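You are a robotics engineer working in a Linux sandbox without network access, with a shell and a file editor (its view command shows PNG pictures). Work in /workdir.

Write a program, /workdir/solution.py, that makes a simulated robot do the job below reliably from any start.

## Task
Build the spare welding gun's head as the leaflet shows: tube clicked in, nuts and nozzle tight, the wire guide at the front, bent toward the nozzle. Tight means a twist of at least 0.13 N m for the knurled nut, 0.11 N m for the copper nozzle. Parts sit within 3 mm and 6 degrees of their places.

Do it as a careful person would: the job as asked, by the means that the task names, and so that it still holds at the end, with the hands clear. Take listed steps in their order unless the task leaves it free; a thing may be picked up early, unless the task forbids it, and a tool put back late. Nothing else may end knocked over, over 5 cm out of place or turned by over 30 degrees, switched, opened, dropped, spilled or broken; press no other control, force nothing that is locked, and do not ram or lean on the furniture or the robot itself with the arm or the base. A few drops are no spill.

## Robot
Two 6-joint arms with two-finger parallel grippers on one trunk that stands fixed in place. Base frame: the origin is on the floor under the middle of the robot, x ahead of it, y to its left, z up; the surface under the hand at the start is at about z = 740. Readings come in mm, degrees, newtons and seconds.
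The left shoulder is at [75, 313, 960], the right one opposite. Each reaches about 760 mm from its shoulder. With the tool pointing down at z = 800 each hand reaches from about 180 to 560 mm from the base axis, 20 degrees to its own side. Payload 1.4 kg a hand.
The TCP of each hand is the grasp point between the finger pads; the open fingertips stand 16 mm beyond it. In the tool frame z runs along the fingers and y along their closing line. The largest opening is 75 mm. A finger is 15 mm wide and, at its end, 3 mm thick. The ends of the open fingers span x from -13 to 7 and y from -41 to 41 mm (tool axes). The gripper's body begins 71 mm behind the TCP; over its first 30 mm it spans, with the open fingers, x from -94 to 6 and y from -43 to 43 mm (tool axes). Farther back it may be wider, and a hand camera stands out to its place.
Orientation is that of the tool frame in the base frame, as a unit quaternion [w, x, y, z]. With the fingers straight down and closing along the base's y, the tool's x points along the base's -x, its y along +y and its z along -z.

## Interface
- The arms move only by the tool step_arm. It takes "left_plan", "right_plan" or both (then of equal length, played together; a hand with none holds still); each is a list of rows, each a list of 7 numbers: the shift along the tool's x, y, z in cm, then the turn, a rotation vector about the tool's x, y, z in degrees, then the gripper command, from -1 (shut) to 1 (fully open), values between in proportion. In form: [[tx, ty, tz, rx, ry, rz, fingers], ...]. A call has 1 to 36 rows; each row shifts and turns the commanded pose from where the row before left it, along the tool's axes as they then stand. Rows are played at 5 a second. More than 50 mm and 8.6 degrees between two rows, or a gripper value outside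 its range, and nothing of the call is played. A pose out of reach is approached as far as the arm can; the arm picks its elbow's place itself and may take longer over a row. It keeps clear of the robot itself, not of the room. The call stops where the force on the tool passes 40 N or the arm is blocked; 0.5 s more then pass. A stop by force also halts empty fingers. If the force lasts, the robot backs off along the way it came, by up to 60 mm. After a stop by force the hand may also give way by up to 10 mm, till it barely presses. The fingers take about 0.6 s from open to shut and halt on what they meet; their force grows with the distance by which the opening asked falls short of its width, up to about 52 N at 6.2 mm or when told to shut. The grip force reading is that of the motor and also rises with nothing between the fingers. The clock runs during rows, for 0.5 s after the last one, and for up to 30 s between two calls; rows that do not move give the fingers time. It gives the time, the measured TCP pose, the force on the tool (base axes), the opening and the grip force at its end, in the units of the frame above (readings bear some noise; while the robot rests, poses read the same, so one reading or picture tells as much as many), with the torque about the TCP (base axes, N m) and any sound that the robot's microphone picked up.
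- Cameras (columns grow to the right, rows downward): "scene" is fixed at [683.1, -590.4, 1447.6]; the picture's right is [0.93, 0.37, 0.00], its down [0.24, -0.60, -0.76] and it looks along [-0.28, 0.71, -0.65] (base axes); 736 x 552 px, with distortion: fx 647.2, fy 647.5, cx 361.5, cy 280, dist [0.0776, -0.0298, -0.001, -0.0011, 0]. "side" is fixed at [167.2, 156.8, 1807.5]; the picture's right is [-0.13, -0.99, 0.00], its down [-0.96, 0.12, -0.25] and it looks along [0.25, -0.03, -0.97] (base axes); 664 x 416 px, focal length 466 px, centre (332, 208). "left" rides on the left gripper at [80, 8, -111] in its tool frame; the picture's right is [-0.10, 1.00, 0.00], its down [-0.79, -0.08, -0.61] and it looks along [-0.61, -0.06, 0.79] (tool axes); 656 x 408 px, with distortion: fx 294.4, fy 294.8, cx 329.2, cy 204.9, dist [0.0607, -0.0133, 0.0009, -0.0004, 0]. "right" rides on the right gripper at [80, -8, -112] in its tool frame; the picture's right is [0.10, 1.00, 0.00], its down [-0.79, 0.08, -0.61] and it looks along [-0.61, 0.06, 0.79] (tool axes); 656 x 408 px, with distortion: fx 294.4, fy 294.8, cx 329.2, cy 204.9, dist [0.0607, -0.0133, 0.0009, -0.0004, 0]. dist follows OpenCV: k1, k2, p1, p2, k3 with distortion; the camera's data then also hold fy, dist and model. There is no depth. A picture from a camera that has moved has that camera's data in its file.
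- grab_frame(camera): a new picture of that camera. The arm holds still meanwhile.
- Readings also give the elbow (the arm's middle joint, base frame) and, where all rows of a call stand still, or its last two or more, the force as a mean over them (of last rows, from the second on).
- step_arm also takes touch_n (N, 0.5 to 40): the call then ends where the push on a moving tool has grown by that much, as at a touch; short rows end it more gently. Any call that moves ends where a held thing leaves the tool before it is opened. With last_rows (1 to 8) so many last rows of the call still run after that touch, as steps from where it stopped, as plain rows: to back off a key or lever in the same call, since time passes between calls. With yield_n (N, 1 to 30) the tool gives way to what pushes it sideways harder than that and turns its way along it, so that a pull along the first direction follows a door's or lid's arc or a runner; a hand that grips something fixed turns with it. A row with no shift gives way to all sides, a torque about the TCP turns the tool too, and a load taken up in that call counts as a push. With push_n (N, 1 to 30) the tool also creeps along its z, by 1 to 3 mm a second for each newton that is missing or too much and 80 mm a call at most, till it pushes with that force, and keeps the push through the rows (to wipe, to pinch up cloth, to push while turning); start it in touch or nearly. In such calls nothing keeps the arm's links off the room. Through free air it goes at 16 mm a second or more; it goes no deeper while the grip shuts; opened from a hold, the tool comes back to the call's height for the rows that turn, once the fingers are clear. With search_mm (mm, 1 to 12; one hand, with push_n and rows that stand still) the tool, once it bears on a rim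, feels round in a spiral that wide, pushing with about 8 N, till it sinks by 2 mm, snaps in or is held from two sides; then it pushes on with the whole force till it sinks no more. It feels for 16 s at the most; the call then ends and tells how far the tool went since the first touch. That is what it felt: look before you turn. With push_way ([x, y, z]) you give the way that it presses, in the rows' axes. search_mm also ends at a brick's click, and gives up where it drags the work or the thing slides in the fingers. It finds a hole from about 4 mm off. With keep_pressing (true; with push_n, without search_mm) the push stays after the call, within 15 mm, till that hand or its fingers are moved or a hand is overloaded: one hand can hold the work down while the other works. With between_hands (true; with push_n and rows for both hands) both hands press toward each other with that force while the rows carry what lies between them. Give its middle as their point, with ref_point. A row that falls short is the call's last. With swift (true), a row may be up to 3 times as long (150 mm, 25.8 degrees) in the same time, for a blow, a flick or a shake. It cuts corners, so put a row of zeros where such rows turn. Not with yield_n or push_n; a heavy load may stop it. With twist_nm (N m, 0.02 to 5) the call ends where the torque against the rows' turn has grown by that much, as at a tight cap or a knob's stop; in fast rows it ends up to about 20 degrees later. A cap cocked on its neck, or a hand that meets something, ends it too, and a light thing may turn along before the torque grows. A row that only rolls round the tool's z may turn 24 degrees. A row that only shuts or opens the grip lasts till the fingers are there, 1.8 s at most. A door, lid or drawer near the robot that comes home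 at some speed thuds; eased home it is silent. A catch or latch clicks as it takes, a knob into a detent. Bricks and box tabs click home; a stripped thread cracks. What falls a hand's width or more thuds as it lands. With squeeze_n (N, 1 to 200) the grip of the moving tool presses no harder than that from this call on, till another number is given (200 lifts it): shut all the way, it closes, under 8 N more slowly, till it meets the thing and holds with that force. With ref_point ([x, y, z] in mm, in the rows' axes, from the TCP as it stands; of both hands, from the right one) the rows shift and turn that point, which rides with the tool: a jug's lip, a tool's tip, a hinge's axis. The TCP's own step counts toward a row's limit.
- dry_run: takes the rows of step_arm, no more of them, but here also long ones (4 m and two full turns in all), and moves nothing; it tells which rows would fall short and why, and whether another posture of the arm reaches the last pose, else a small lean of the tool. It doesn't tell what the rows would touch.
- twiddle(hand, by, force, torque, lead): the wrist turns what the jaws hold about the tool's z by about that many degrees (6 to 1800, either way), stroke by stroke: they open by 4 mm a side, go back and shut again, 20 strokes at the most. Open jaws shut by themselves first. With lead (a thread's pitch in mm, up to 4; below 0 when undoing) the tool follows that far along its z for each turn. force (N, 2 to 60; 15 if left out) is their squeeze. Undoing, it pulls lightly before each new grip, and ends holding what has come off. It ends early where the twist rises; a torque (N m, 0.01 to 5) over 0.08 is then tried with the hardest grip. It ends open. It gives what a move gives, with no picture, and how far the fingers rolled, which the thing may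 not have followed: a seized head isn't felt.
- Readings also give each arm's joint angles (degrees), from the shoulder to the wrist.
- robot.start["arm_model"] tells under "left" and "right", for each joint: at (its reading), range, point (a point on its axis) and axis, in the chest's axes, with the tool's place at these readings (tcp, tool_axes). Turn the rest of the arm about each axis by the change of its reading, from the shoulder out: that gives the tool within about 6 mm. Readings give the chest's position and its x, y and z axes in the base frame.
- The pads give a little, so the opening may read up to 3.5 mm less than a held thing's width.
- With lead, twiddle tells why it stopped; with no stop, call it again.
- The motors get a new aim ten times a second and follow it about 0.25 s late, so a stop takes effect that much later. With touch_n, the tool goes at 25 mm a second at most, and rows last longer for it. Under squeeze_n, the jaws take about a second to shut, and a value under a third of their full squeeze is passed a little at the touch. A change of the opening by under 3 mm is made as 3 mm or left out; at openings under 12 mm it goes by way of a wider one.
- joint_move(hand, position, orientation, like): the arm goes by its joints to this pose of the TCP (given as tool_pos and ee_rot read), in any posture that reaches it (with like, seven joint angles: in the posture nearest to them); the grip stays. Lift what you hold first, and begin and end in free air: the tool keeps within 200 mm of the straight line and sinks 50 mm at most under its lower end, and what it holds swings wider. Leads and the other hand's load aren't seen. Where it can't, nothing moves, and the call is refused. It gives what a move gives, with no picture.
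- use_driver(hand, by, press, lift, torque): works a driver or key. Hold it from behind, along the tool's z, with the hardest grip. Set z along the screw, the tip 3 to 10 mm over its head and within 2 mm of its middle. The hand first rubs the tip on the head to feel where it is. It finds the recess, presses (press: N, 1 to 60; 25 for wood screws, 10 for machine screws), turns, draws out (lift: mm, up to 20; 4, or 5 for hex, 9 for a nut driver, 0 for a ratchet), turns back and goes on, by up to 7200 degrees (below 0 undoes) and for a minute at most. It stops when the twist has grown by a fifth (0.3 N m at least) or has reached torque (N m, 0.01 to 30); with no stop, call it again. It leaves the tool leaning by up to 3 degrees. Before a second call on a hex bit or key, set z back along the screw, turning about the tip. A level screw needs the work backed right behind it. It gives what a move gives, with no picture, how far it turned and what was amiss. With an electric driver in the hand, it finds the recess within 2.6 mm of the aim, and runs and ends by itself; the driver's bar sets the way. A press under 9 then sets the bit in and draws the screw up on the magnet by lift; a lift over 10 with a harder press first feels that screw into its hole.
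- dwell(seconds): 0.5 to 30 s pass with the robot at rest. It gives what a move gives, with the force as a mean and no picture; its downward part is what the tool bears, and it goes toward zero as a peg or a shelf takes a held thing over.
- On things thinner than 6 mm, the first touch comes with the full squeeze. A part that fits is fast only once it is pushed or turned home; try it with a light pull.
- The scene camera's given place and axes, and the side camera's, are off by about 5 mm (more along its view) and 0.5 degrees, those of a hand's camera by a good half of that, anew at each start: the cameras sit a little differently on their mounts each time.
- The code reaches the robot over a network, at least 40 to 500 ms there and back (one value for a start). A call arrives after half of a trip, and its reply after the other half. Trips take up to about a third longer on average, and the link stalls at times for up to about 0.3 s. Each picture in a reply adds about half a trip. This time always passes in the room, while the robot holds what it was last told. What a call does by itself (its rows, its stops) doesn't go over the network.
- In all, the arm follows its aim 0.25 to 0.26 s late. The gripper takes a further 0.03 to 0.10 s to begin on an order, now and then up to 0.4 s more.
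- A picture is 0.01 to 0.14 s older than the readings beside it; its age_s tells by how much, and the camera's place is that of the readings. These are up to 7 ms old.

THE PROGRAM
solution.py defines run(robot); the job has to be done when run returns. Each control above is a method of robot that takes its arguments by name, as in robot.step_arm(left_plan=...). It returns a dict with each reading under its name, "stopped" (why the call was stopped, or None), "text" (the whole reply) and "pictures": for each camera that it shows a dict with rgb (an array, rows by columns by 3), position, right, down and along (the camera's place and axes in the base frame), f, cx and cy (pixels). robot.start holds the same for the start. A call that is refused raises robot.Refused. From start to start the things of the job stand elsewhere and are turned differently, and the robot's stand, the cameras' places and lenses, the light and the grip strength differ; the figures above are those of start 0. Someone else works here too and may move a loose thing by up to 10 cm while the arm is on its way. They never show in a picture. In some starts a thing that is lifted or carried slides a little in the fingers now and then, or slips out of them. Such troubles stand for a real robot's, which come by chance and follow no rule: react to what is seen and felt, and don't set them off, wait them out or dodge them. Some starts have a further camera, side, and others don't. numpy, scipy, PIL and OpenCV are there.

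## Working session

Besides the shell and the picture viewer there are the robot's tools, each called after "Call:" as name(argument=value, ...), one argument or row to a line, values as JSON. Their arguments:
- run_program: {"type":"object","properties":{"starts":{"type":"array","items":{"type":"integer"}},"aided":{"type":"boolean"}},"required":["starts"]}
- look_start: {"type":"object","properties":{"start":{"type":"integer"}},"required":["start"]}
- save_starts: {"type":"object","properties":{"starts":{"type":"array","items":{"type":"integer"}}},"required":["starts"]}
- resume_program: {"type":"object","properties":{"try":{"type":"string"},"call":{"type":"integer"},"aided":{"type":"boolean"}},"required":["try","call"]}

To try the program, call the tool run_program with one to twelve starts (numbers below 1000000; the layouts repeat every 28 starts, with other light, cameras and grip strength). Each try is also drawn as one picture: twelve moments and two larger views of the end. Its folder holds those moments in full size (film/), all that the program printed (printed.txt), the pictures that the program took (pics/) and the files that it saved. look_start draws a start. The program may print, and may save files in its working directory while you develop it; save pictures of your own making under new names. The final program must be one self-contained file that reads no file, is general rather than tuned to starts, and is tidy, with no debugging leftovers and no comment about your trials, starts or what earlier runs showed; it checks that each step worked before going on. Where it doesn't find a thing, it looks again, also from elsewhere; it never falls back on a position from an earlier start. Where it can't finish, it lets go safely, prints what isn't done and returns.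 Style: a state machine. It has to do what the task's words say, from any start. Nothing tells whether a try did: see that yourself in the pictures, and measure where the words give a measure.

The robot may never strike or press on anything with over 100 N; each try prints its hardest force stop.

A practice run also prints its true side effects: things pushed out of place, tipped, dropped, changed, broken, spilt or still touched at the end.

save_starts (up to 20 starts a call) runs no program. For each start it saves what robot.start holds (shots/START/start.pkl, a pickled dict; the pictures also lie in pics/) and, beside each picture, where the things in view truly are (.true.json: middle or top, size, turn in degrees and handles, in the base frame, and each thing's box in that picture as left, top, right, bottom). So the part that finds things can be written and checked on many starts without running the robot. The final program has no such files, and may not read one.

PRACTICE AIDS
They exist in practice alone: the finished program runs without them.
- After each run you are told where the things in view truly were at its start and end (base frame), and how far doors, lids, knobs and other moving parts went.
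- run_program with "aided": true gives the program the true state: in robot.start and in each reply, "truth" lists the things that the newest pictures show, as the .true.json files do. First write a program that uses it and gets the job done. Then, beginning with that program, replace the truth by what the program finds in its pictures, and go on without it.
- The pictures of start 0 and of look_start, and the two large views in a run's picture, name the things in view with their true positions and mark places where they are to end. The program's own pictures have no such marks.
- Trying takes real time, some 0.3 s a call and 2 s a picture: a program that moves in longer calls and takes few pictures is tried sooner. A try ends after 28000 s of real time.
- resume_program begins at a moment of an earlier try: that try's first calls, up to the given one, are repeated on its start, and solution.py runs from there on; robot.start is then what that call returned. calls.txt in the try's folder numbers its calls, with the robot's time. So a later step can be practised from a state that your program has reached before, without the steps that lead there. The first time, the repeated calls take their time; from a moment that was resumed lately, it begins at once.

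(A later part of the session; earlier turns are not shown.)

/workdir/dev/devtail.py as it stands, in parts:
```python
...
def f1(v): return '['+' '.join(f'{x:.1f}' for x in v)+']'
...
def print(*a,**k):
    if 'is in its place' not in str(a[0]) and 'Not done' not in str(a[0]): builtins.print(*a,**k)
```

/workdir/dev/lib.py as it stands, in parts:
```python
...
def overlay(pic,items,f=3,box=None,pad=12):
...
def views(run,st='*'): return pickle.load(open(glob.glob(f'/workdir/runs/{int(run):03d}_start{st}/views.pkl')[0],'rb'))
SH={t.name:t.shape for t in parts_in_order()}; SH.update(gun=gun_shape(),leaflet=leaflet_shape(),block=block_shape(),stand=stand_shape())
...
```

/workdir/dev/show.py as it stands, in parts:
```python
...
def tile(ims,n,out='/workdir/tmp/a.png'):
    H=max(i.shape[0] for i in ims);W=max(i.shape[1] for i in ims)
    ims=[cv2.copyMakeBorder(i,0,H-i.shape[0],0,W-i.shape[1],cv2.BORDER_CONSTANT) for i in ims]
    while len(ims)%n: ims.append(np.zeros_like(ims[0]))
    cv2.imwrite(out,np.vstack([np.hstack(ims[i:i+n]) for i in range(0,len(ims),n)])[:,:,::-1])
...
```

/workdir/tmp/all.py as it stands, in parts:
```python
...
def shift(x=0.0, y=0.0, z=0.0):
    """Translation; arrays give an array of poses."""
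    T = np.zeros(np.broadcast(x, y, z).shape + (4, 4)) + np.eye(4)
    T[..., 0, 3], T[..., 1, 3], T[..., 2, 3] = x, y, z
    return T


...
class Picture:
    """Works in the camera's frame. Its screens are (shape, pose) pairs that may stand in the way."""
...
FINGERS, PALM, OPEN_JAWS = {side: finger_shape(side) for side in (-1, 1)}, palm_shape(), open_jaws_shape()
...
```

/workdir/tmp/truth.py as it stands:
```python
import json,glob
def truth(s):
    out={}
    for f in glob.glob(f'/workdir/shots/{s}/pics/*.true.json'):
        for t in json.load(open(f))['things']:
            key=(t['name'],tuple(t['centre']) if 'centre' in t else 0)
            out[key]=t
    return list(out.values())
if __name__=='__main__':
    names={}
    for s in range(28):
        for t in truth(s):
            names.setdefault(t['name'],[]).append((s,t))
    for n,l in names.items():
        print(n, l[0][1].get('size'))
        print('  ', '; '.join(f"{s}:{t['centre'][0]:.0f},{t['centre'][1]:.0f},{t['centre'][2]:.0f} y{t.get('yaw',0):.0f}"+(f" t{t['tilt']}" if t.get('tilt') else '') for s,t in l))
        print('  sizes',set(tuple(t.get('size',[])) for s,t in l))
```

```bash
cd /workdir; cat src/i_job.py dev/devtail.py dev/full.py dev/noscrew.py dev/lib.py
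```

```text
# ---------------------------------------------------------------------------------------------
# The state machine
# ---------------------------------------------------------------------------------------------

MOST_TROUBLES = 8


class Job:
    """Each state is a method that does one step and gives the next state."""

    def __init__(self, robot):
        self.room = Room(robot)
        self.lookout = Lookout(self.room)
        self.todo = list(self.lookout.parts)
        self.arm, self.move, self.failed, self.troubles = None, None, None, 0

    @property
    def part(self):
        return self.todo[0]

    def run(self, state):
        while state:
            try:
                state = state()
            except Trouble as trouble:
                print(f"Trouble: {trouble}.")
                self.failed, self.troubles = state, self.troubles + 1
                state = self.recover if self.troubles <= MOST_TROUBLES else self.give_up

    def survey(self):
        for arm in self.room.arms[::-1]:
            self.lookout.survey(arm)
        return self.next_part

    def next_part(self):
        self.troubles = 0
        return self.plan if self.todo else self.finish

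    def find(self):
        self.lookout.seek(self.part)
        return self.plan

    def plan(self):
        if not self.part.known:
            return self.find
        self.move = next_move(self.room, self.part, table_stops(self.room, self.part, self.lookout.ground))
        self.arm = self.move.arm
        return self.approach

    def approach(self):
        """Goes near the part and makes sure that it is still there."""
        move, arm, part = self.move, self.arm, self.part
        planned = part.pose
        arm.opening = move.opening
        arm.travel(arm.joints(backed_off(planned @ move.approach, move.in_upward)))
        view = self.room.view(arm)
        missing = part not in self.lookout.refresh(view) and (not part.known or view.showing(part) >= 25)
        moved = untwist(inverse(planned) @ part.pose)
        if norm(moved[:3]) > 15 or norm(moved[3:]) > 15:
            return self.plan
        if missing:
            part.known = False
            raise Trouble(f"the {part.name} is not where it was")
        return self.take

    def take(self):
        move, arm, part = self.move, self.arm, self.part
        arm.advance(part.pose @ move.approach, move.in_upward, np.clip((move.opening - move.width) / 6, 0.6, 2),
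                    lambda: self.lookout.glance(arm, part) @ move.approach)
        off = untwist(inverse(part.pose @ move.approach) @ arm.tool) * [1, 0, 1, 0, 1, 0]
        arm.shut(30 if part.kind == "plate" else 200)
        if abs(arm.gap - move.width + 1.5) > 3.5 or arm.gap < 0.5:
            raise Trouble(f"the {part.name} is not between the fingers")
        lift = max(move.lift, part.over_head * (part.goal[2, 3] + part.rise + 5 - part.pose[2, 3])) + 12
        arm.take_on(part, move.grasp @ twist(off), 1.5 + move.skew / 6)
        lifted = shift(z=lift) @ arm.tool
        arm.glide(lifted)
        arm.settle(lifted, 8, 6, 2)
        return self.fit if move.stop is None else self.set_down

    def let_go(self, opening, upward):
        arm = self.arm
        arm.unload()
        arm.opening = opening
        arm.glide(backed_off(arm.tool, upward))

    def set_down(self):
        """Leaves the part on the table, to be taken anew."""
        arm, part = self.arm, self.part
        stop = self.move.goal if self.move.stop is not None else resting_place(self.room, arm, self.lookout.ground)

        def at(height):
            return shift(z=height) @ stop @ inverse(part.node.pose)

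        arm.travel(arm.joints(at(30)))
        self.lookout.sight(arm)
        for height in (14, 6, -1):
            arm.glide(at(height), pace=5, gain=0.8)
        arm.settle(at(0), 5, 1.5, 1)
        self.let_go(self.move.release, self.move.out_upward or self.move.stop is None)
        self.lookout.put(part, stop, 3, 4)
        return self.plan

    def fit(self):
        fitting = Fitting(self.lookout, self.move)
        self.arm.travel(self.arm.joints(fitting.at(self.part.rise + 20)))
        self.lookout.sight(self.arm)
        if not fitting.feasible():
            return self.set_down
        fitting.run()
        self.part.fast = self.part.kind not in TIGHT
        self.let_go(self.move.release, self.move.out_upward)
        return self.check

    def screw(self):
        screwing = Screwing(self.room, self.part)
        arm = self.arm = screwing.arm
        arm.opening = screwing.opening
        arm.travel(arm.joints(backed_off(screwing.at(screwing.arc), screwing.upward)))

        def look():
            self.lookout.measure_head(self.room.view(arm))
            return screwing.at(screwing.arc)

        arm.advance(look(), screwing.upward, 2, look)
        screwing.run()
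        self.part.fast = True
        arm.opening = screwing.opening
        arm.glide(backed_off(arm.tool, screwing.upward))
        return self.check

    def check(self):
        """Sees whether the part sits in its place, or ready to be screwed down."""
        part, last = self.part, None
        loose_thread = part.kind in TIGHT and not part.fast
        for off in self.lookout.inspect(self.arm, part):
            if norm(off[:2]) < 2.5 and norm(off[3:5]) < 4.5 and off[2] < (part.rise if loose_thread else 2.5):
                break
            last = part.pose
        else:
            part.known, part.fast = last is not None, part.loose_fit
            if part.known:
                self.lookout.put(part, last, 1, 2)
            raise Trouble(f"the {part.name} does not sit in its place")
        if loose_thread:
            return self.screw
        if not part.fast:
            raise Trouble(f"the {part.name} is not fast")
        self.room.belief.reset(part.node, part.goal, variances(0.4, 0.4, 0.3, 0.3, 0.3, 1.0))
        part.fitted = True
        print(f"The {part.name} is in its place.")
        self.todo.pop(0)
        return self.next_part

    def recover(self):
        """Frees the hand and goes on from what is still true."""
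        arm = self.arm
        if arm is None:
            return self.survey
        arm.resync()
        arm.still(3)
        if not arm.load and arm.gap > 1.5:
            arm.opening = min(max(arm.gap + 10, arm.opening), FULL_GAP)
        part = self.part
        rise = part.goal[2, 3] + part.rise + 15 - part.pose[2, 3] if arm.load and part.over_head else 30
        arm.glide(shift(z=max(rise, 10)) @ arm.tool, pace=8, gain=0)
        if arm.load:
            return self.set_down
        if self.failed == self.take:
            part.grasps.costs[part.grasps.widths == self.move.width] += 4
            part.known &= part.over_head
        return self.check if part.over_head and self.failed != self.check else self.plan

    def give_up(self):
        for part in self.todo:
            print(f"Not done: {part.name}.")
        try:
            if self.arm and self.arm.load:
                self.set_down()
        except Trouble as trouble:
            print(f"Trouble: {trouble}.")
        return self.finish

    def finish(self):
        for arm in self.room.arms:
            try:
                arm.park()
            except Trouble as trouble:
                print(f"Trouble: {trouble}.")
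        return None


def run(robot):
    job = Job(robot)
    job.run(job.survey)

# ---- development only
import pickle, time, os
np.set_printoptions(precision=2,suppress=True,linewidth=200)
DEV=dict(calls=0,views=[],t0=time.time())
_call=Room.call
def _count(self,name,**kw):
    DEV['calls']+=1; r=_call(self,name,**kw); self.readings.pop('pictures',None)
    LOG.append(dict(call=DEV['calls'],name=name,kw={k:v for k,v in kw.items() if 'plan' not in k},text=r['text'],q=[a.q for a in self.arms],cmd=[a.command for a in self.arms],tool=[a.tool for a in self.arms]))
    if r.get('stopped'): say(f"   [{DEV['calls']}] stopped:",r['stopped'].replace('; the commanded pose is now the measured one',' (c=m)'))
    for line in r['text'].split('\n'):
        if 'out of reach' in line: say(f"   [{DEV['calls']}] !!",line[-110:])
        if any(w in line.lower() for w in ('sound','click','thud','crack','heard','microphone')): say(f"   [{DEV['calls']}] !!",line)
    return r
Room.call=_count
_view=Room.view
def _keep(self,arm):
    reply=self.call("grab_frame",camera=arm.hand); data=reply["pictures"][arm.hand]
    DEV['views'].append(dict(data=data,hand=arm.hand,call=DEV['calls'],readings=dict(self.readings),fits=[]))
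    return View(data,arm,self)
Room.view=_keep
_accepts=View.accepts
def _logm(self,thing,m,least):
    ok=_accepts(self,thing,m,least); d=untwist(inverse(inverse(self.arm.camera)@thing.pose)@m.pose)
    DEV['views'][-1]['fits'].append((thing.name,m.pose,ok,m.quality,self.colour_share(thing.shape,m.pose),0,m.samples,d))
    return ok
View.accepts=_logm
def fits(names=None):
    v=DEV['views'][-1]; return f"v{len(DEV['views'])-1} "+'; '.join(f"{f[0][:4]}{'' if f[2] else ' FAIL'} q{f[3]:.2f} c{f[4]:.2f} n{f[6]}" for f in v['fits'] if names is None or f[0] in names)
def checkpoint(job,name):
    robot=job.room.robot; job.room.robot=None
    pickle.dump((job,DEV['calls']),open(f'ck_{name}.pkl','wb')); job.room.robot=robot
    say(f"== checkpoint {name} call {DEV['calls']} t={job.room.readings['t']} real={time.time()-DEV['t0']:.0f}")
def restore(robot,path):
    import sys
    class U(pickle.Unpickler):
        def find_class(self,m,n): return globals()[n] if n in globals() and isinstance(globals()[n],type) and not m.startswith(('numpy','scipy','builtins')) else super().find_class(m,n)
    job,DEV['calls']=U(open(path,'rb')).load(); job.room.robot=robot; return job
def dump(): pickle.dump(DEV['views'],open('views.pkl','wb')); pickle.dump(LOG,open('log.pkl','wb'))
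def _register():
    import sys,types
    m=types.ModuleType('soldev'); sys.modules['soldev']=m
    for n,c in list(globals().items()):
        if isinstance(c,type) and c.__module__==Room.__module__ and c is not Room: c.__module__='soldev'; setattr(m,n,c)
    Room.__module__='soldev'; m.Room=Room
_register()


LOG=[]
TRACE=open('trace.txt','w')
def say(*a): print(*a,file=TRACE,flush=True)
def f1(v): return '['+' '.join(f'{x:.1f}' for x in v)+']'
def tru(room,name,near=None):
    T=[t for t in room.readings.get('truth',[]) if t['name']==name]
    if near is not None and T: T=[min(T,key=lambda t:norm(np.array(t['centre'][:2])-near))]
    return ' | '.join(f"{t['centre']} yaw {t['yaw']} tilt {t['tilt']} z {t['foot_top_z']}" for t in T)
def _note(self,tag,height=0):
    arm=self.arm; goal=self.move.goal; d=untwist(self.part.pose@inverse(goal)); lead=arm.poses(arm.command)[-1][:3,3]-arm.tool[:3,3]
    say(f"  [{DEV['calls']}] {tag:6s} off {f1(self.offset-[0,0,height])} rot {f1(d[3:])} lead {f1(lead)} F {f1(arm.reading('wrist_force'))}",
        (fits([self.part.name])+' '+tru(arm.room,self.part.name,apply(inverse(arm.room.base.pose),self.part.pose[:3,3])[:2])) if tag=='hover' else '')
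Fitting.note=_note
_stroke=Screwing.stroke
def _logs(self,torque):
    c=DEV['calls']; r=_stroke(self,torque); a=self.arm
    say(f"  [{DEV['calls']}] stroke {torque} -> {r[0]:.0f} {r[1]} calls {DEV['calls']-c} gap {a.gap} M {a.reading('moment')[2]} F {f1(a.reading('wrist_force'))} off {f1((a.tool-self.at(self.angle))[:3,3])}"); return r
Screwing.stroke=_logs
_sinit=Screwing.__init__
def _logi(self,room,part):
    _sinit(self,room,part); say(f"  screwing {self.arm.hand} arc {self.arc} tilt {180-lean(self.grasp):.0f} tip {FINGERS[1].height(self.grasp):.1f}")
Screwing.__init__=_logi
_inspect=Lookout.inspect
def _login(self,arm,part):
    for off in _inspect(self,arm,part):
        say('  inspect',f1(off),'v%d q%.2f c%.2f'%(len(DEV['views'])-1,*DEV['views'][-1]['fits'][-1][3:5]),tru(self.room,part.name,apply(inverse(self.room.base.pose),part.goal[:3,3])[:2])); yield off
Lookout.inspect=_login
def drive(job,state,until=None):
    "Job.run with a trace and checkpoints"
    room=job.room; line=[]
    try:
        while state:
            name=state.__name__; n=11-len(job.todo)
            if name=='next_part' or name=='screw':
                checkpoint(job,f"{n}{'s'*(name=='screw')}")
            if until and until(job,name): break
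            say(f"[{DEV['calls']}] t={room.readings['t']:.0f} {name.upper()} {job.part.name if job.todo else ''}")
            try:
                state=state()
                if name=='plan' and state.__name__=='approach':
                    m=job.move; say(f"  {m.arm.hand} width {m.width} open {m.opening:.0f} skew {m.skew} tilt {180-lean(job.part.pose@m.approach):.0f}->{180-lean(m.goal@m.grasp):.0f} tcp {f1(m.grasp[:3,3])} {'FIT' if m.stop is None else 'STAGE '+f1(m.stop[:2,3])} at {f1(job.part.pose[:3,3])} lean {lean(job.part.pose):.0f}")
                if name=='approach': say('  ',fits())
                if name=='survey': say('  unknown:',[t.name for t in room.things if not t.known and t.name!='stand'])
            except Trouble as trouble:
                print(f"[{DEV['calls']}] Trouble in {name}: {trouble}."); say(f"[{DEV['calls']}] TROUBLE {trouble}",fits() if DEV['views'] else '')
                job.failed=state; job.troubles+=1; state=job.recover if job.troubles<=DEV.get('most',MOST_TROUBLES) else job.give_up
    finally:
        dump(); print(f"end: calls {DEV['calls']} t={room.readings['t']} real={time.time()-DEV['t0']:.0f} todo {len(job.todo)}")

_play=Arm.play
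_press=Arm.press
def _logp(self,point,forces):
    t0=self.tool
    def play(*a,**k):
        r=_play(self,*a,**k); d=untwist(self.tool@inverse(t0)); say(f"  [{DEV['calls']}] press moved {f1(apply(self.tool@inverse(t0),point)-point)} rot {f1(d[3:])} dq {f1(self.command-self.q)} F {f1(self.reading('wrist_force'))} gap {self.gap}"); return r
    self.play=play
    try: return _press(self,point,forces)
    finally: del self.play
Arm.press=_logp
_doubt=ArmModel.doubt
def _logd(self): say(f"  [{DEV['calls']}] DOUBT",fits()); _doubt(self)
ArmModel.doubt=_logd

_adv=Arm.advance
def _loga(self,goal,upward,slack,look):
    def lk():
        g=look(); say(f"  [{DEV['calls']}] glance tool-in-goal {f1(untwist(inverse(g)@self.tool))} goal moved {f1((g-goal)[:3,3])}",fits()[-60:]); return g
    return _adv(self,goal,upward,slack,lk)
Arm.advance=_loga

import builtins
def print(*a,**k):
    if 'is in its place' not in str(a[0]) and 'Not done' not in str(a[0]): builtins.print(*a,**k)
DEV['most']=3
def run(robot):
    job=Job(robot); drive(job,job.survey)
DEV['most']=3
def screw(self):
    part=self.part; part.fast=part.fitted=True; self.room.belief.reset(part.node,part.pose,variances(.4,.4,.4,.3,.3,1)); self.todo.pop(0); return self.next_part
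Job.screw=screw
def run(robot):
    job=Job(robot); drive(job,job.survey)
import glob,sys,pickle,time,os
_src=''.join(open(f).read() for f in sorted(glob.glob('/workdir/src/*.py')))
open('/workdir/tmp/all.py','w').write(_src)
exec(compile(_src,'/workdir/tmp/all.py','exec'))
sys.path[:0]=['/workdir/tmp','/workdir/dev']
from truth import truth
from show import load,tile,crop,plot
np.set_printoptions(precision=2,suppress=True,linewidth=200)
def start(s): return pickle.load(open(f'/workdir/shots/{s}/start.pkl','rb'))
def overlay(pic,items,f=3,box=None,pad=12):
    P=[pic.edge_model(sh,M)[0] for sh,M in items]; A=np.vstack(P)
    if box is None:
        if not len(A): return pic.rgb[::-1,::-1].copy()
        lo=np.maximum(A.min(0)-pad,0).astype(int); hi=np.minimum(A.max(0)+pad,pic.size).astype(int)
    else: lo=np.array(box[:2]); hi=np.array(box[2:])
    if f>20: f=f/max(hi-lo)
    im=cv2.resize(pic.rgb[lo[1]:hi[1],lo[0]:hi[0]],None,fx=f,fy=f,interpolation=cv2.INTER_CUBIC)
    for u in A: cv2.circle(im,tuple(np.round(((u-lo+.5)*f-.5)*16).astype(int)),14,(255,0,255),-1,cv2.LINE_AA,4)
    return np.ascontiguousarray(im[::-1,::-1])
def views(run,st='*'): return pickle.load(open(glob.glob(f'/workdir/runs/{int(run):03d}_start{st}/views.pkl')[0],'rb'))
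SH={t.name:t.shape for t in parts_in_order()}; SH.update(gun=gun_shape(),leaflet=leaflet_shape(),block=block_shape(),stand=stand_shape())
def vshow(V,idx,n=3,scale=.66,box=None,names=None,marks=True):
    ims=[]
    for i in idx:
        v=V[i]; p=Picture(v['data']); items=[(SH[f[0]],f[1]) for f in v['fits'] if marks and (names is None or f[0] in names)]
        im=overlay(p,items or [(OPEN_JAWS,shift(z=-500))],scale,box=box or (0,0,656,408)); cv2.putText(im,f"{i} {v['hand'][0]}",(2,14),0,.5,(0,255,255),1); ims.append(im)
    tile(ims,n)
PAL=dict(green=(0,200,0),blue=(0,80,255),red=(255,0,0),copper=(255,130,0),brass=(255,255,0),grey=(150,200,255),dark=(160,0,160),wood=(70,70,70))
def cmap(p):
    im=sum(p.colours[c][...,None]*np.array(v) for c,v in PAL.items()); im=np.maximum(im,p.colours['white'][...,None]*255)
    return np.clip(im,0,255).astype(np.uint8)[::-1,::-1]
def load_ck(path):
    class U(pickle.Unpickler):
        def find_class(self,m,n): return globals()[n] if m=='soldev' else super().find_class(m,n)
    return U(open(path,'rb')).load()[0]
def gun_in_base(s):
    T=truth(s); tube=[t for t in T if t['name']=='scale tube']; wire=[t for t in T if t['name']=='wire guide']
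    t=tube[0]; G=shift(t['centre'][0],t['centre'][1],740)@turn(2,t['yaw'])
    return G@shift(-250,15,0)
class Fake:
    def __init__(s,st): s.start=start(st)
def true_job(s,robot=None):
    job=Job(robot or Fake(s)); room=job.room; G=gun_in_base(s); room.base.pose=inverse(G); L=job.lookout; L.gun.known=True
    T=truth(s); used=[]
    for part in L.parts:
        t=[t for t in T if t['name']==part.name and t not in used][0]; used.append(t)
        R=turn(2,t['yaw'])@turn(0,t['tilt'] if t['tilt']>20 else 0); c=part.shape.corners; mid=(c.min(0)+c.max(0))/2
        P=inverse(G)@shift(*t['centre'])@R@shift(*-mid)
        if part.kind not in('tube','wire'): P=shift(z=-part.shape.height(P))@P
        L.put(part,P,0,0); L.ground.append(P[:2,3].copy())
    L.put(L.block,shift(250,20),0,0)
    L.put(L.leaflet,shift(50,max(200,max(p.pose[1,3] for p in L.parts)+65)),0,0)
    return job
```

```bash
cd /workdir; grep -n "checkpoint" runs/043_start11/trace.txt; awk '/checkpoint 9 /,0' runs/043_start11/trace.txt | cut -c1-230 | head -70
```

```text
3:== checkpoint 0 call 26 t=41.1 real=58
33:== checkpoint 1 call 78 t=116.3 real=163
53:== checkpoint 2 call 106 t=151.8 real=206
80:== checkpoint 3 call 145 t=200.8 real=268
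102:== checkpoint 4 call 179 t=239.9 real=318
119:== checkpoint 5 call 205 t=275.1 real=360
137:== checkpoint 5s call 232 t=317.3 real=449
139:== checkpoint 6 call 232 t=317.3 real=449
156:== checkpoint 6s call 256 t=356.7 real=543
158:== checkpoint 7 call 256 t=356.7 real=543
179:== checkpoint 8 call 281 t=395.3 real=650
297:== checkpoint 9 call 479 t=646.3 real=1201
== checkpoint 9 call 479 t=646.3 real=1201
[479] t=646 NEXT_PART copper nozzle
[479] t=646 PLAN copper nozzle
  left width 22 open 40 skew 0 tilt 36->35 tcp [-4.9 -8.5 19.0] FIT at [177.9 -218.4 0.3] lean 0
[479] t=646 APPROACH copper nozzle
   v152 gun q0.78 c0.82 n97; copp q0.82 c0.97 n87
[481] t=652 TAKE copper nozzle
  [484] glance tool-in-goal [-7.8 0.7 -15.6 -0.2 0.8 0.3] goal moved [-0.0 0.0 0.0] v153 gun q0.83 c0.80 n65; copp q0.80 c0.95 n88
[490] t=660 FIT copper nozzle
  [494] hover  off [-2.2 -0.6 1.8] rot [0.1 -0.1 -0.4] lead [2.1 0.6 1.5] F [3.3 -1.9 1.4] v155 copp q0.78 c0.85 n54 [551.0, 68.0, 962.0] yaw -97.0 tilt 1 z [944.0, 980.0]
  [496] hover  off [-0.7 -1.3 4.0] rot [0.3 -0.2 0.0] lead [2.4 1.1 0.3] F [7.8 -3.1 2.9] v156 copp q0.78 c0.85 n54 [551.0, 66.0, 964.0] yaw -97.0 tilt 1 z [945.0, 982.0]
  [498] hover  off [-0.2 -0.1 1.8] rot [-0.6 0.3 -0.1] lead [2.6 1.3 3.0] F [3.8 -1.3 1.5] v157 copp q0.80 c0.88 n51 [552.0, 66.0, 962.0] yaw -97.0 tilt 2 z [943.0, 980.0]
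  [499] land   off [0.6 1.6 1.9] rot [0.4 -0.2 0.0] lead [2.0 -0.6 -4.1] F [8.4 -3.1 4.5] 
  [501] hover  off [-0.1 0.1 5.4] rot [0.1 -0.0 -0.1] lead [2.0 0.9 -0.8] F [3.3 -0.5 1.4] v158 copp q0.78 c0.85 n53 [553.0, 65.0, 965.0] yaw -97.0 tilt 2 z [947.0, 984.0]
  [502] land   off [1.2 1.6 1.4] rot [0.7 -0.4 -0.1] lead [1.5 -0.6 -7.2] F [1.9 0.8 3.8] 
  [504] hover  off [0.7 -0.6 3.5] rot [-0.1 -0.1 -0.1] lead [2.7 1.2 1.1] F [0.7 -1.3 -0.8] v159 copp q0.78 c0.85 n54 [552.0, 65.0, 963.0] yaw -97.0 tilt 2 z [945.0, 982.0]
  [505] land   off [2.3 1.7 1.8] rot [0.6 -0.4 -0.1] lead [1.6 -0.5 -5.7] F [2.3 -0.6 2.7] 
  [507] hover  off [-1.1 1.4 2.0] rot [-0.3 -0.3 -0.1] lead [2.6 0.2 2.4] F [3.1 -1.3 0.7] v160 copp q0.82 c0.86 n52 [554.0, 66.0, 962.0] yaw -97.0 tilt 2 z [943.0, 980.0]
  [508] land   off [-0.8 1.7 1.8] rot [0.3 -0.5 -0.3] lead [2.6 -0.2 -4.3] F [2.1 -0.1 3.2] 
  [510] hover  off [-0.1 -0.5 2.2] rot [-0.3 -0.4 -0.1] lead [2.3 0.3 2.4] F [2.9 -0.2 1.2] v161 copp q0.81 c0.85 n52 [552.0, 65.0, 962.0] yaw -97.0 tilt 2 z [944.0, 980.0]
  [511] land   off [0.4 0.3 1.7] rot [0.3 -0.5 -0.3] lead [2.3 -0.9 -4.4] F [2.7 -0.5 4.3] 
  [513] hover  off [0.5 0.9 2.0] rot [-0.3 -0.3 -0.2] lead [3.3 0.7 2.5] F [-3.9 2.2 -0.9] v162 copp q0.81 c0.87 n53 [553.0, 65.0, 962.0] yaw -97.0 tilt 2 z [944.0, 980.0]
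  [514] land   off [1.5 2.1 1.9] rot [0.4 -0.6 -0.1] lead [1.8 -0.2 -4.4] F [3.4 -1.2 3.7] 
  [516] hover  off [-0.9 0.2 1.9] rot [-0.2 -0.2 -0.1] lead [1.8 0.4 2.6] F [-1.5 1.5 0.3] v163 copp q0.84 c0.87 n53 [553.0, 66.0, 962.0] yaw -97.0 tilt 2 z [943.0, 980.0]
  [517] land   off [-0.4 0.9 1.9] rot [0.5 -0.5 -0.2] lead [1.6 -0.3 -4.2] F [1.3 -0.2 3.0] 
  [519] hover  off [0.9 -0.3 2.1] rot [-0.3 -0.4 -0.1] lead [2.0 0.6 2.0] F [2.1 -1.4 2.5] v164 copp q0.82 c0.87 n52 [552.0, 64.0, 962.0] yaw -97.0 tilt 2 z [944.0, 980.0]
  [520] land   off [1.4 0.6 1.4] rot [0.3 -0.7 -0.1] lead [2.3 -0.5 -3.9] F [0.9 0.2 1.7] 
  [522] hover  off [1.6 0.1 2.5] rot [-0.4 -0.2 -0.1] lead [3.1 0.8 1.9] F [2.4 0.7 0.9] v165 copp q0.83 c0.87 n52 [553.0, 64.0, 962.0] yaw -97.0 tilt 2 z [944.0, 981.0]
  [523] land   off [2.9 1.8 1.5] rot [0.6 -0.6 -0.2] lead [2.3 -0.9 -4.4] F [0.7 -0.4 3.3] 
  [525] hover  off [-2.1 0.7 2.2] rot [-0.3 -0.3 -0.1] lead [2.8 1.2 2.0] F [8.0 -2.9 3.0] v166 copp q0.83 c0.84 n53 [553.0, 67.0, 962.0] yaw -97.0 tilt 2 z [943.0, 980.0]
  [527] hover  off [-1.5 1.5 4.4] rot [-0.1 -0.3 -0.2] lead [2.6 1.4 1.6] F [-1.6 1.3 -0.1] v167 copp q0.80 c0.87 n55 [554.0, 67.0, 964.0] yaw -97.0 tilt 2 z [946.0, 983.0]
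  [528] land   off [-0.6 3.6 1.7] rot [0.7 -0.4 -0.0] lead [1.7 -0.7 -5.4] F [1.5 -0.5 2.8] 
  [530] hover  off [-0.7 -1.4 2.0] rot [-0.3 0.2 -0.1] lead [3.3 0.3 3.1] F [8.4 -3.0 3.2] v168 copp q0.81 c0.88 n53 [551.0, 66.0, 962.0] yaw -97.0 tilt 2 z [943.0, 980.0]
  [532] hover  off [1.1 -2.8 2.3] rot [-0.4 0.2 -0.2] lead [2.2 0.9 4.4] F [1.8 -0.7 0.8] v169 copp q0.80 c0.86 n51 [549.0, 64.0, 962.0] yaw -97.0 tilt 2 z [944.0, 981.0]
  [534] hover  off [0.9 -2.6 2.5] rot [-0.1 0.0 0.1] lead [1.9 0.7 5.4] F [2.4 -0.5 0.1] v170 copp q0.82 c0.87 n53 [550.0, 64.0, 962.0] yaw -97.0 tilt 2 z [944.0, 981.0]
  [535] land   off [1.2 -1.8 1.7] rot [0.5 -0.4 0.2] lead [1.3 0.5 -1.1] F [1.5 -0.6 2.3] 
  [537] hover  off [1.4 1.9 5.8] rot [0.2 -0.2 0.2] lead [2.8 1.0 2.4] F [2.8 -0.8 1.5] v171 copp q0.81 c0.87 n54 [554.0, 64.0, 966.0] yaw -96.0 tilt 2 z [947.0, 984.0]
  [538] land   off [2.9 3.0 1.8] rot [1.0 -0.5 0.2] lead [1.2 -0.1 -4.5] F [1.2 -0.4 3.4] 
  [540] hover  off [-2.4 -0.3 3.8] rot [0.1 -0.1 0.2] lead [2.0 0.4 3.1] F [8.2 -2.1 2.4] v172 copp q0.81 c0.84 n52 [552.0, 68.0, 963.0] yaw -96.0 tilt 2 z [945.0, 982.0]
  [541] land   off [-1.1 1.2 1.0] rot [0.7 -0.3 0.2] lead [1.4 -0.6 -1.7] F [2.3 -0.7 2.8] 
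  [543] hover  off [2.7 -0.7 6.2] rot [0.3 -0.4 0.1] lead [2.8 0.6 2.8] F [1.9 -0.4 0.4] v173 copp q0.80 c0.86 n54 [551.0, 63.0, 966.0] yaw -97.0 tilt 2 z [948.0, 985.0]
  [545] hover  off [1.4 -1.8 5.6] rot [0.3 -0.3 0.1] lead [2.5 1.2 1.6] F [1.3 -0.3 0.8] v174 copp q0.78 c0.84 n54 [551.0, 64.0, 965.0] yaw -97.0 tilt 2 z [947.0, 984.0]
  [546] land   off [3.3 0.5 1.7] rot [1.0 -0.4 0.1] lead [1.7 -0.5 -5.0] F [-1.6 1.0 1.8] 
  [548] hover  off [-1.0 3.0 6.7] rot [0.4 -0.2 0.0] lead [2.6 0.4 0.5] F [0.9 0.5 0.0] v175 copp q0.79 c0.84 n54 [555.0, 66.0, 967.0] yaw -97.0 tilt 2 z [948.0, 985.0]
  [549] land   off [0.6 4.5 1.8] rot [1.2 -0.5 0.1] lead [1.9 -1.6 -6.1] F [0.5 0.6 2.3] 
  [551] hover  off [-1.5 -2.9 1.6] rot [0.0 0.1 0.2] lead [3.0 1.4 5.3] F [2.3 -0.3 0.8] v176 copp q0.81 c0.84 n54 [550.0, 67.0, 961.0] yaw -97.0 tilt 2 z [943.0, 980.0]
  [553] hover  off [-0.8 -1.5 6.1] rot [0.2 -0.1 0.1] lead [2.5 1.0 3.1] F [-4.7 2.8 -2.8] v177 copp q0.78 c0.86 n55 [551.0, 66.0, 966.0] yaw -97.0 tilt 2 z [947.0, 984.0]
  [554] land   off [0.1 -0.4 2.1] rot [1.1 -0.5 0.1] lead [2.0 -0.3 -4.4] F [3.3 -1.4 3.6] 
  [556] hover  off [2.3 -0.5 4.8] rot [0.2 -0.2 -0.0] lead [2.6 2.0 3.8] F [1.9 -1.2 0.2] v178 copp q0.76 c0.84 n54 [552.0, 63.0, 964.0] yaw -97.0 tilt 2 z [946.0, 983.0]
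  [558] hover  off [2.6 1.4 8.3] rot [0.4 -0.2 0.0] lead [2.5 0.9 -0.1] F [-0.2 0.5 0.1] v179 copp q0.80 c0.85 n54 [554.0, 62.0, 968.0] yaw -97.0 tilt 2 z [949.0, 986.0]
  [560] hover  off [2.2 0.6 3.1] rot [-0.3 0.1 -0.1] lead [2.5 1.5 1.7] F [0.0 1.1 -0.6] v180 copp q0.84 c0.87 n54 [553.0, 63.0, 963.0] yaw -97.0 tilt 3 z [944.0, 981.0]
  [561] land   off [3.3 3.0 1.7] rot [0.5 -0.3 0.0] lead [1.6 -0.9 -4.7] F [2.0 -1.8 3.5] 
  [563] hover  off [-2.8 2.0 2.4] rot [-0.2 0.3 0.1] lead [2.8 0.1 2.3] F [7.6 -2.6 2.2] v181 copp q0.80 c0.83 n54 [555.0, 68.0, 962.0] yaw -97.0 tilt 3 z [943.0, 981.0]
  [565] hover  off [-2.4 1.4 2.2] rot [-0.2 0.1 0.2] lead [3.3 0.1 4.1] F [3.7 -0.6 1.2] v182 copp q0.79 c0.84 n53 [554.0, 67.0, 962.0] yaw -97.0 tilt 3 z [943.0, 981.0]
  [566] land   off [-1.9 2.0 1.8] rot [0.5 -0.1 0.2] lead [2.7 -0.8 -2.9] F [2.6 -1.2 4.2] 
[566] TROUBLE the copper nozzle does not go on v182 guid q0.85 c0.80 n130; knur q0.77 c0.96 n82; knur q0.78 c0.94 n80; fron q0.87 c0.86 n74; scal q0.78 c0.79 n69; copp q0.79 c0.84 n53
[566] t=766 RECOVER copper nozzle
[569] t=769 SET_DOWN copper nozzle
[576] t=779 PLAN copper nozzle
  left width 22 open 40 skew 0 tilt 32->32 tcp [10.2 -0.0 19.5] FIT at [-70.0 -150.0 0.5] lean 0
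[576] t=779 APPROACH copper nozzle
   v184 gun q0.85 c0.88 n178; knur q0.71 c0.76 n27; guid q0.88 c0.84 n27; copp q0.80 c0.98 n89
[578] t=786 TAKE copper nozzle
  [581] glance tool-in-goal [2.0 -1.3 -21.0 0.2 -0.0 -0.1] goal moved [0.3 0.2 -0.0] q0.86 c0.89 n163; coll q0.63 c0.96 n27; copp q0.82 c0.97 n87
[587] t=794 FIT copper nozzle
  [591] hover  off [-3.7 3.6 4.2] rot [0.4 -0.3 -0.1] lead [1.3 1.2 0.3] F [0.3 -0.4 0.4] v187 copp q0.76 c0.86 n57 [556.0, 69.0, 964.0] yaw 137.0 tilt 0 z [946.0, 982.0]
  [593] hover  off [-0.2 1.4 1.5] rot [-0.7 0.2 -0.3] lead [1.6 1.1 2.2] F [0.3 0.7 0.0] v188 copp q0.76 c0.86 n56 [553.0, 66.0, 962.0] yaw 137.0 tilt 1 z [944.0, 980.0]
  [595] hover  off [-0.3 1.5 1.5] rot [-0.2 0.2 -0.2] lead [1.9 0.2 3.9] F [2.9 0.1 0.3] v189 copp q0.78 c0.86 n57 [553.0, 66.0, 962.0] yaw 137.0 tilt 0 z [944.0, 980.0]
  [597] hover  off [0.4 -0.0 3.0] rot [-0.4 0.4 0.3] lead [1.5 0.7 3.9] F [1.7 -0.3 -0.4] v190 copp q0.78 c0.87 n55 [551.0, 66.0, 964.0] yaw 137.0 tilt 1 z [946.0, 982.0]
  [598] land   off [1.2 0.3 1.1] rot [0.5 -0.1 0.2] lead [0.6 0.4 -1.7] F [2.4 -0.1 3.2] 
```

```bash
cd /workdir; cat dev/show.py
```

```text
import pickle,sys,cv2,numpy as np
def load(run): 
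    import glob
    return pickle.load(open(glob.glob(f'/workdir/runs/{int(run):03d}_*/log.pkl')[0],'rb'))
def tile(ims,n,out='/workdir/tmp/a.png'):
    H=max(i.shape[0] for i in ims);W=max(i.shape[1] for i in ims)
    ims=[cv2.copyMakeBorder(i,0,H-i.shape[0],0,W-i.shape[1],cv2.BORDER_CONSTANT) for i in ims]
    while len(ims)%n: ims.append(np.zeros_like(ims[0]))
    cv2.imwrite(out,np.vstack([np.hstack(ims[i:i+n]) for i in range(0,len(ims),n)])[:,:,::-1])
def crop(im,x,y,w,h,f,flip=False):
    c=cv2.getRectSubPix(np.ascontiguousarray(im),(w,h),(float(x)-.5*(w%2==0),float(y)-.5*(h%2==0)))
    c=cv2.resize(c,None,fx=f,fy=f,interpolation=cv2.INTER_CUBIC)
    return np.ascontiguousarray(c[::-1,::-1]) if flip else c
def rect(pic,Tc,o,ex,ey,ru,rv,sc,step=10):
    "rectify onto plane o+u*ex+v*ey (v up)"
    from vis0 import app,inv
    u=np.arange(ru[0],ru[1],1/sc); v=np.arange(rv[1],rv[0],-1/sc)
    X=np.array(o,float)+u[None,:,None]*np.array(ex)+v[:,None,None]*np.array(ey)
    uv=pic.px(app(inv(Tc),X)).astype(np.float32); im=cv2.remap(pic.rgb,uv[...,0],uv[...,1],cv2.INTER_CUBIC)
    im=np.clip(255*(im/200.)**0.75,0,255).astype(np.uint8)
    for a in range(int(np.ceil(ru[0]/step))*step,int(ru[1]),step):
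        x=int(round((a-ru[0])*sc))
        if a%(2*step)==0: cv2.putText(im,str(a),(x-8,10),0,.35,(255,255,0),1)
        for b in range(int(np.ceil(rv[0]/step))*step,int(rv[1]),step):
            y=int(round((rv[1]-b)*sc)); cv2.circle(im,(x,y),1,(255,0,255),-1)
            if b%(2*step)==0: cv2.putText(im,str(b),(0,y+3),0,.35,(255,255,0),1)
    return im
def plot(x,y,c=None,title='',W=300,H=220,line=False):
    im=np.full((H,W,3),255,np.uint8); x=np.asarray(x,float); y=np.asarray(y,float)
    x0,x1,y0,y1=x.min(),x.max()+1e-6,y.min(),y.max()+1e-6
    P=np.c_[30+(x-x0)/(x1-x0)*(W-40),H-18-(y-y0)/(y1-y0)*(H-40)].astype(int)
    if line: cv2.polylines(im,[P.astype(np.int32)],False,(160,160,160),1)
    for i,p in enumerate(P): cv2.circle(im,tuple(int(v) for v in p),2 if line else 3,(0,0,0) if c is None else {1:(220,0,0),-1:(0,0,255),0:(0,160,0)}[int(c[i])],-1)
    for t,p in ((title,(60,12)),(f'{y1:.2f}',(0,22)),(f'{y0:.2f}',(0,H-18)),(f'{x0:.1f}',(25,H-3)),(f'{x1:.1f}',(W-40,H-3))): cv2.putText(im,t,p,0,.38,(0,0,0),1)
    cv2.rectangle(im,(0,0),(W-1,H-1),(0,0,0)); return im
```

```bash
cd /workdir/dev; cat > z1.py <<'E'
from lib import *
V=views(43,11)
v=V[157]; p=Picture(v['data'])
it=[(SH[f[0]],f[1]) for f in v['fits']]
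ims=[overlay(p,it,1.0,box=(0,0,656,408))]
box=(270,110,400,290)
ims2=[overlay(p,it,4,box=box),overlay(p,[(OPEN_JAWS,shift(z=-500))],4,box=box)]
tile(ims+ims2,3)
for f in v['fits']: print(f[0],f[2],f[3],f[6],f1(f[7]) if 0 else f[7], f[1][:3,3])
E
python z1.py
```

```text
guide arm True 0.8484744429395428 132 [ 0.05 -0.44 -0.38 -0.25  0.   -0.19] [ -3.38 -81.51 178.24]
knurled nut True 0.7784065971387839 81 [-0.02  0.03 -0.33 -0.11  0.16  0.01] [ 18.4  -83.65 162.72]
knurled nut True 0.8114155147421849 80 [-0.12 -0.4   0.25 -0.03  0.19 -0.01] [-24.71 -71.95 189.38]
front plate True 0.8689120381037962 74 [ 0.16  0.19 -0.16  0.17 -0.26  0.07] [ -3.79 -93.42 181.79]
scale tube True 0.795252308355848 69 [ 0.33  0.67 -0.47  0.34 -0.04 -0.01] [ -3.62 -87.84 179.9 ]
copper nozzle True 0.7997174237181255 51 [ 0.1   0.28 -0.24  0.06  0.28 -0.  ] [  0.38 -18.83 156.29]
```

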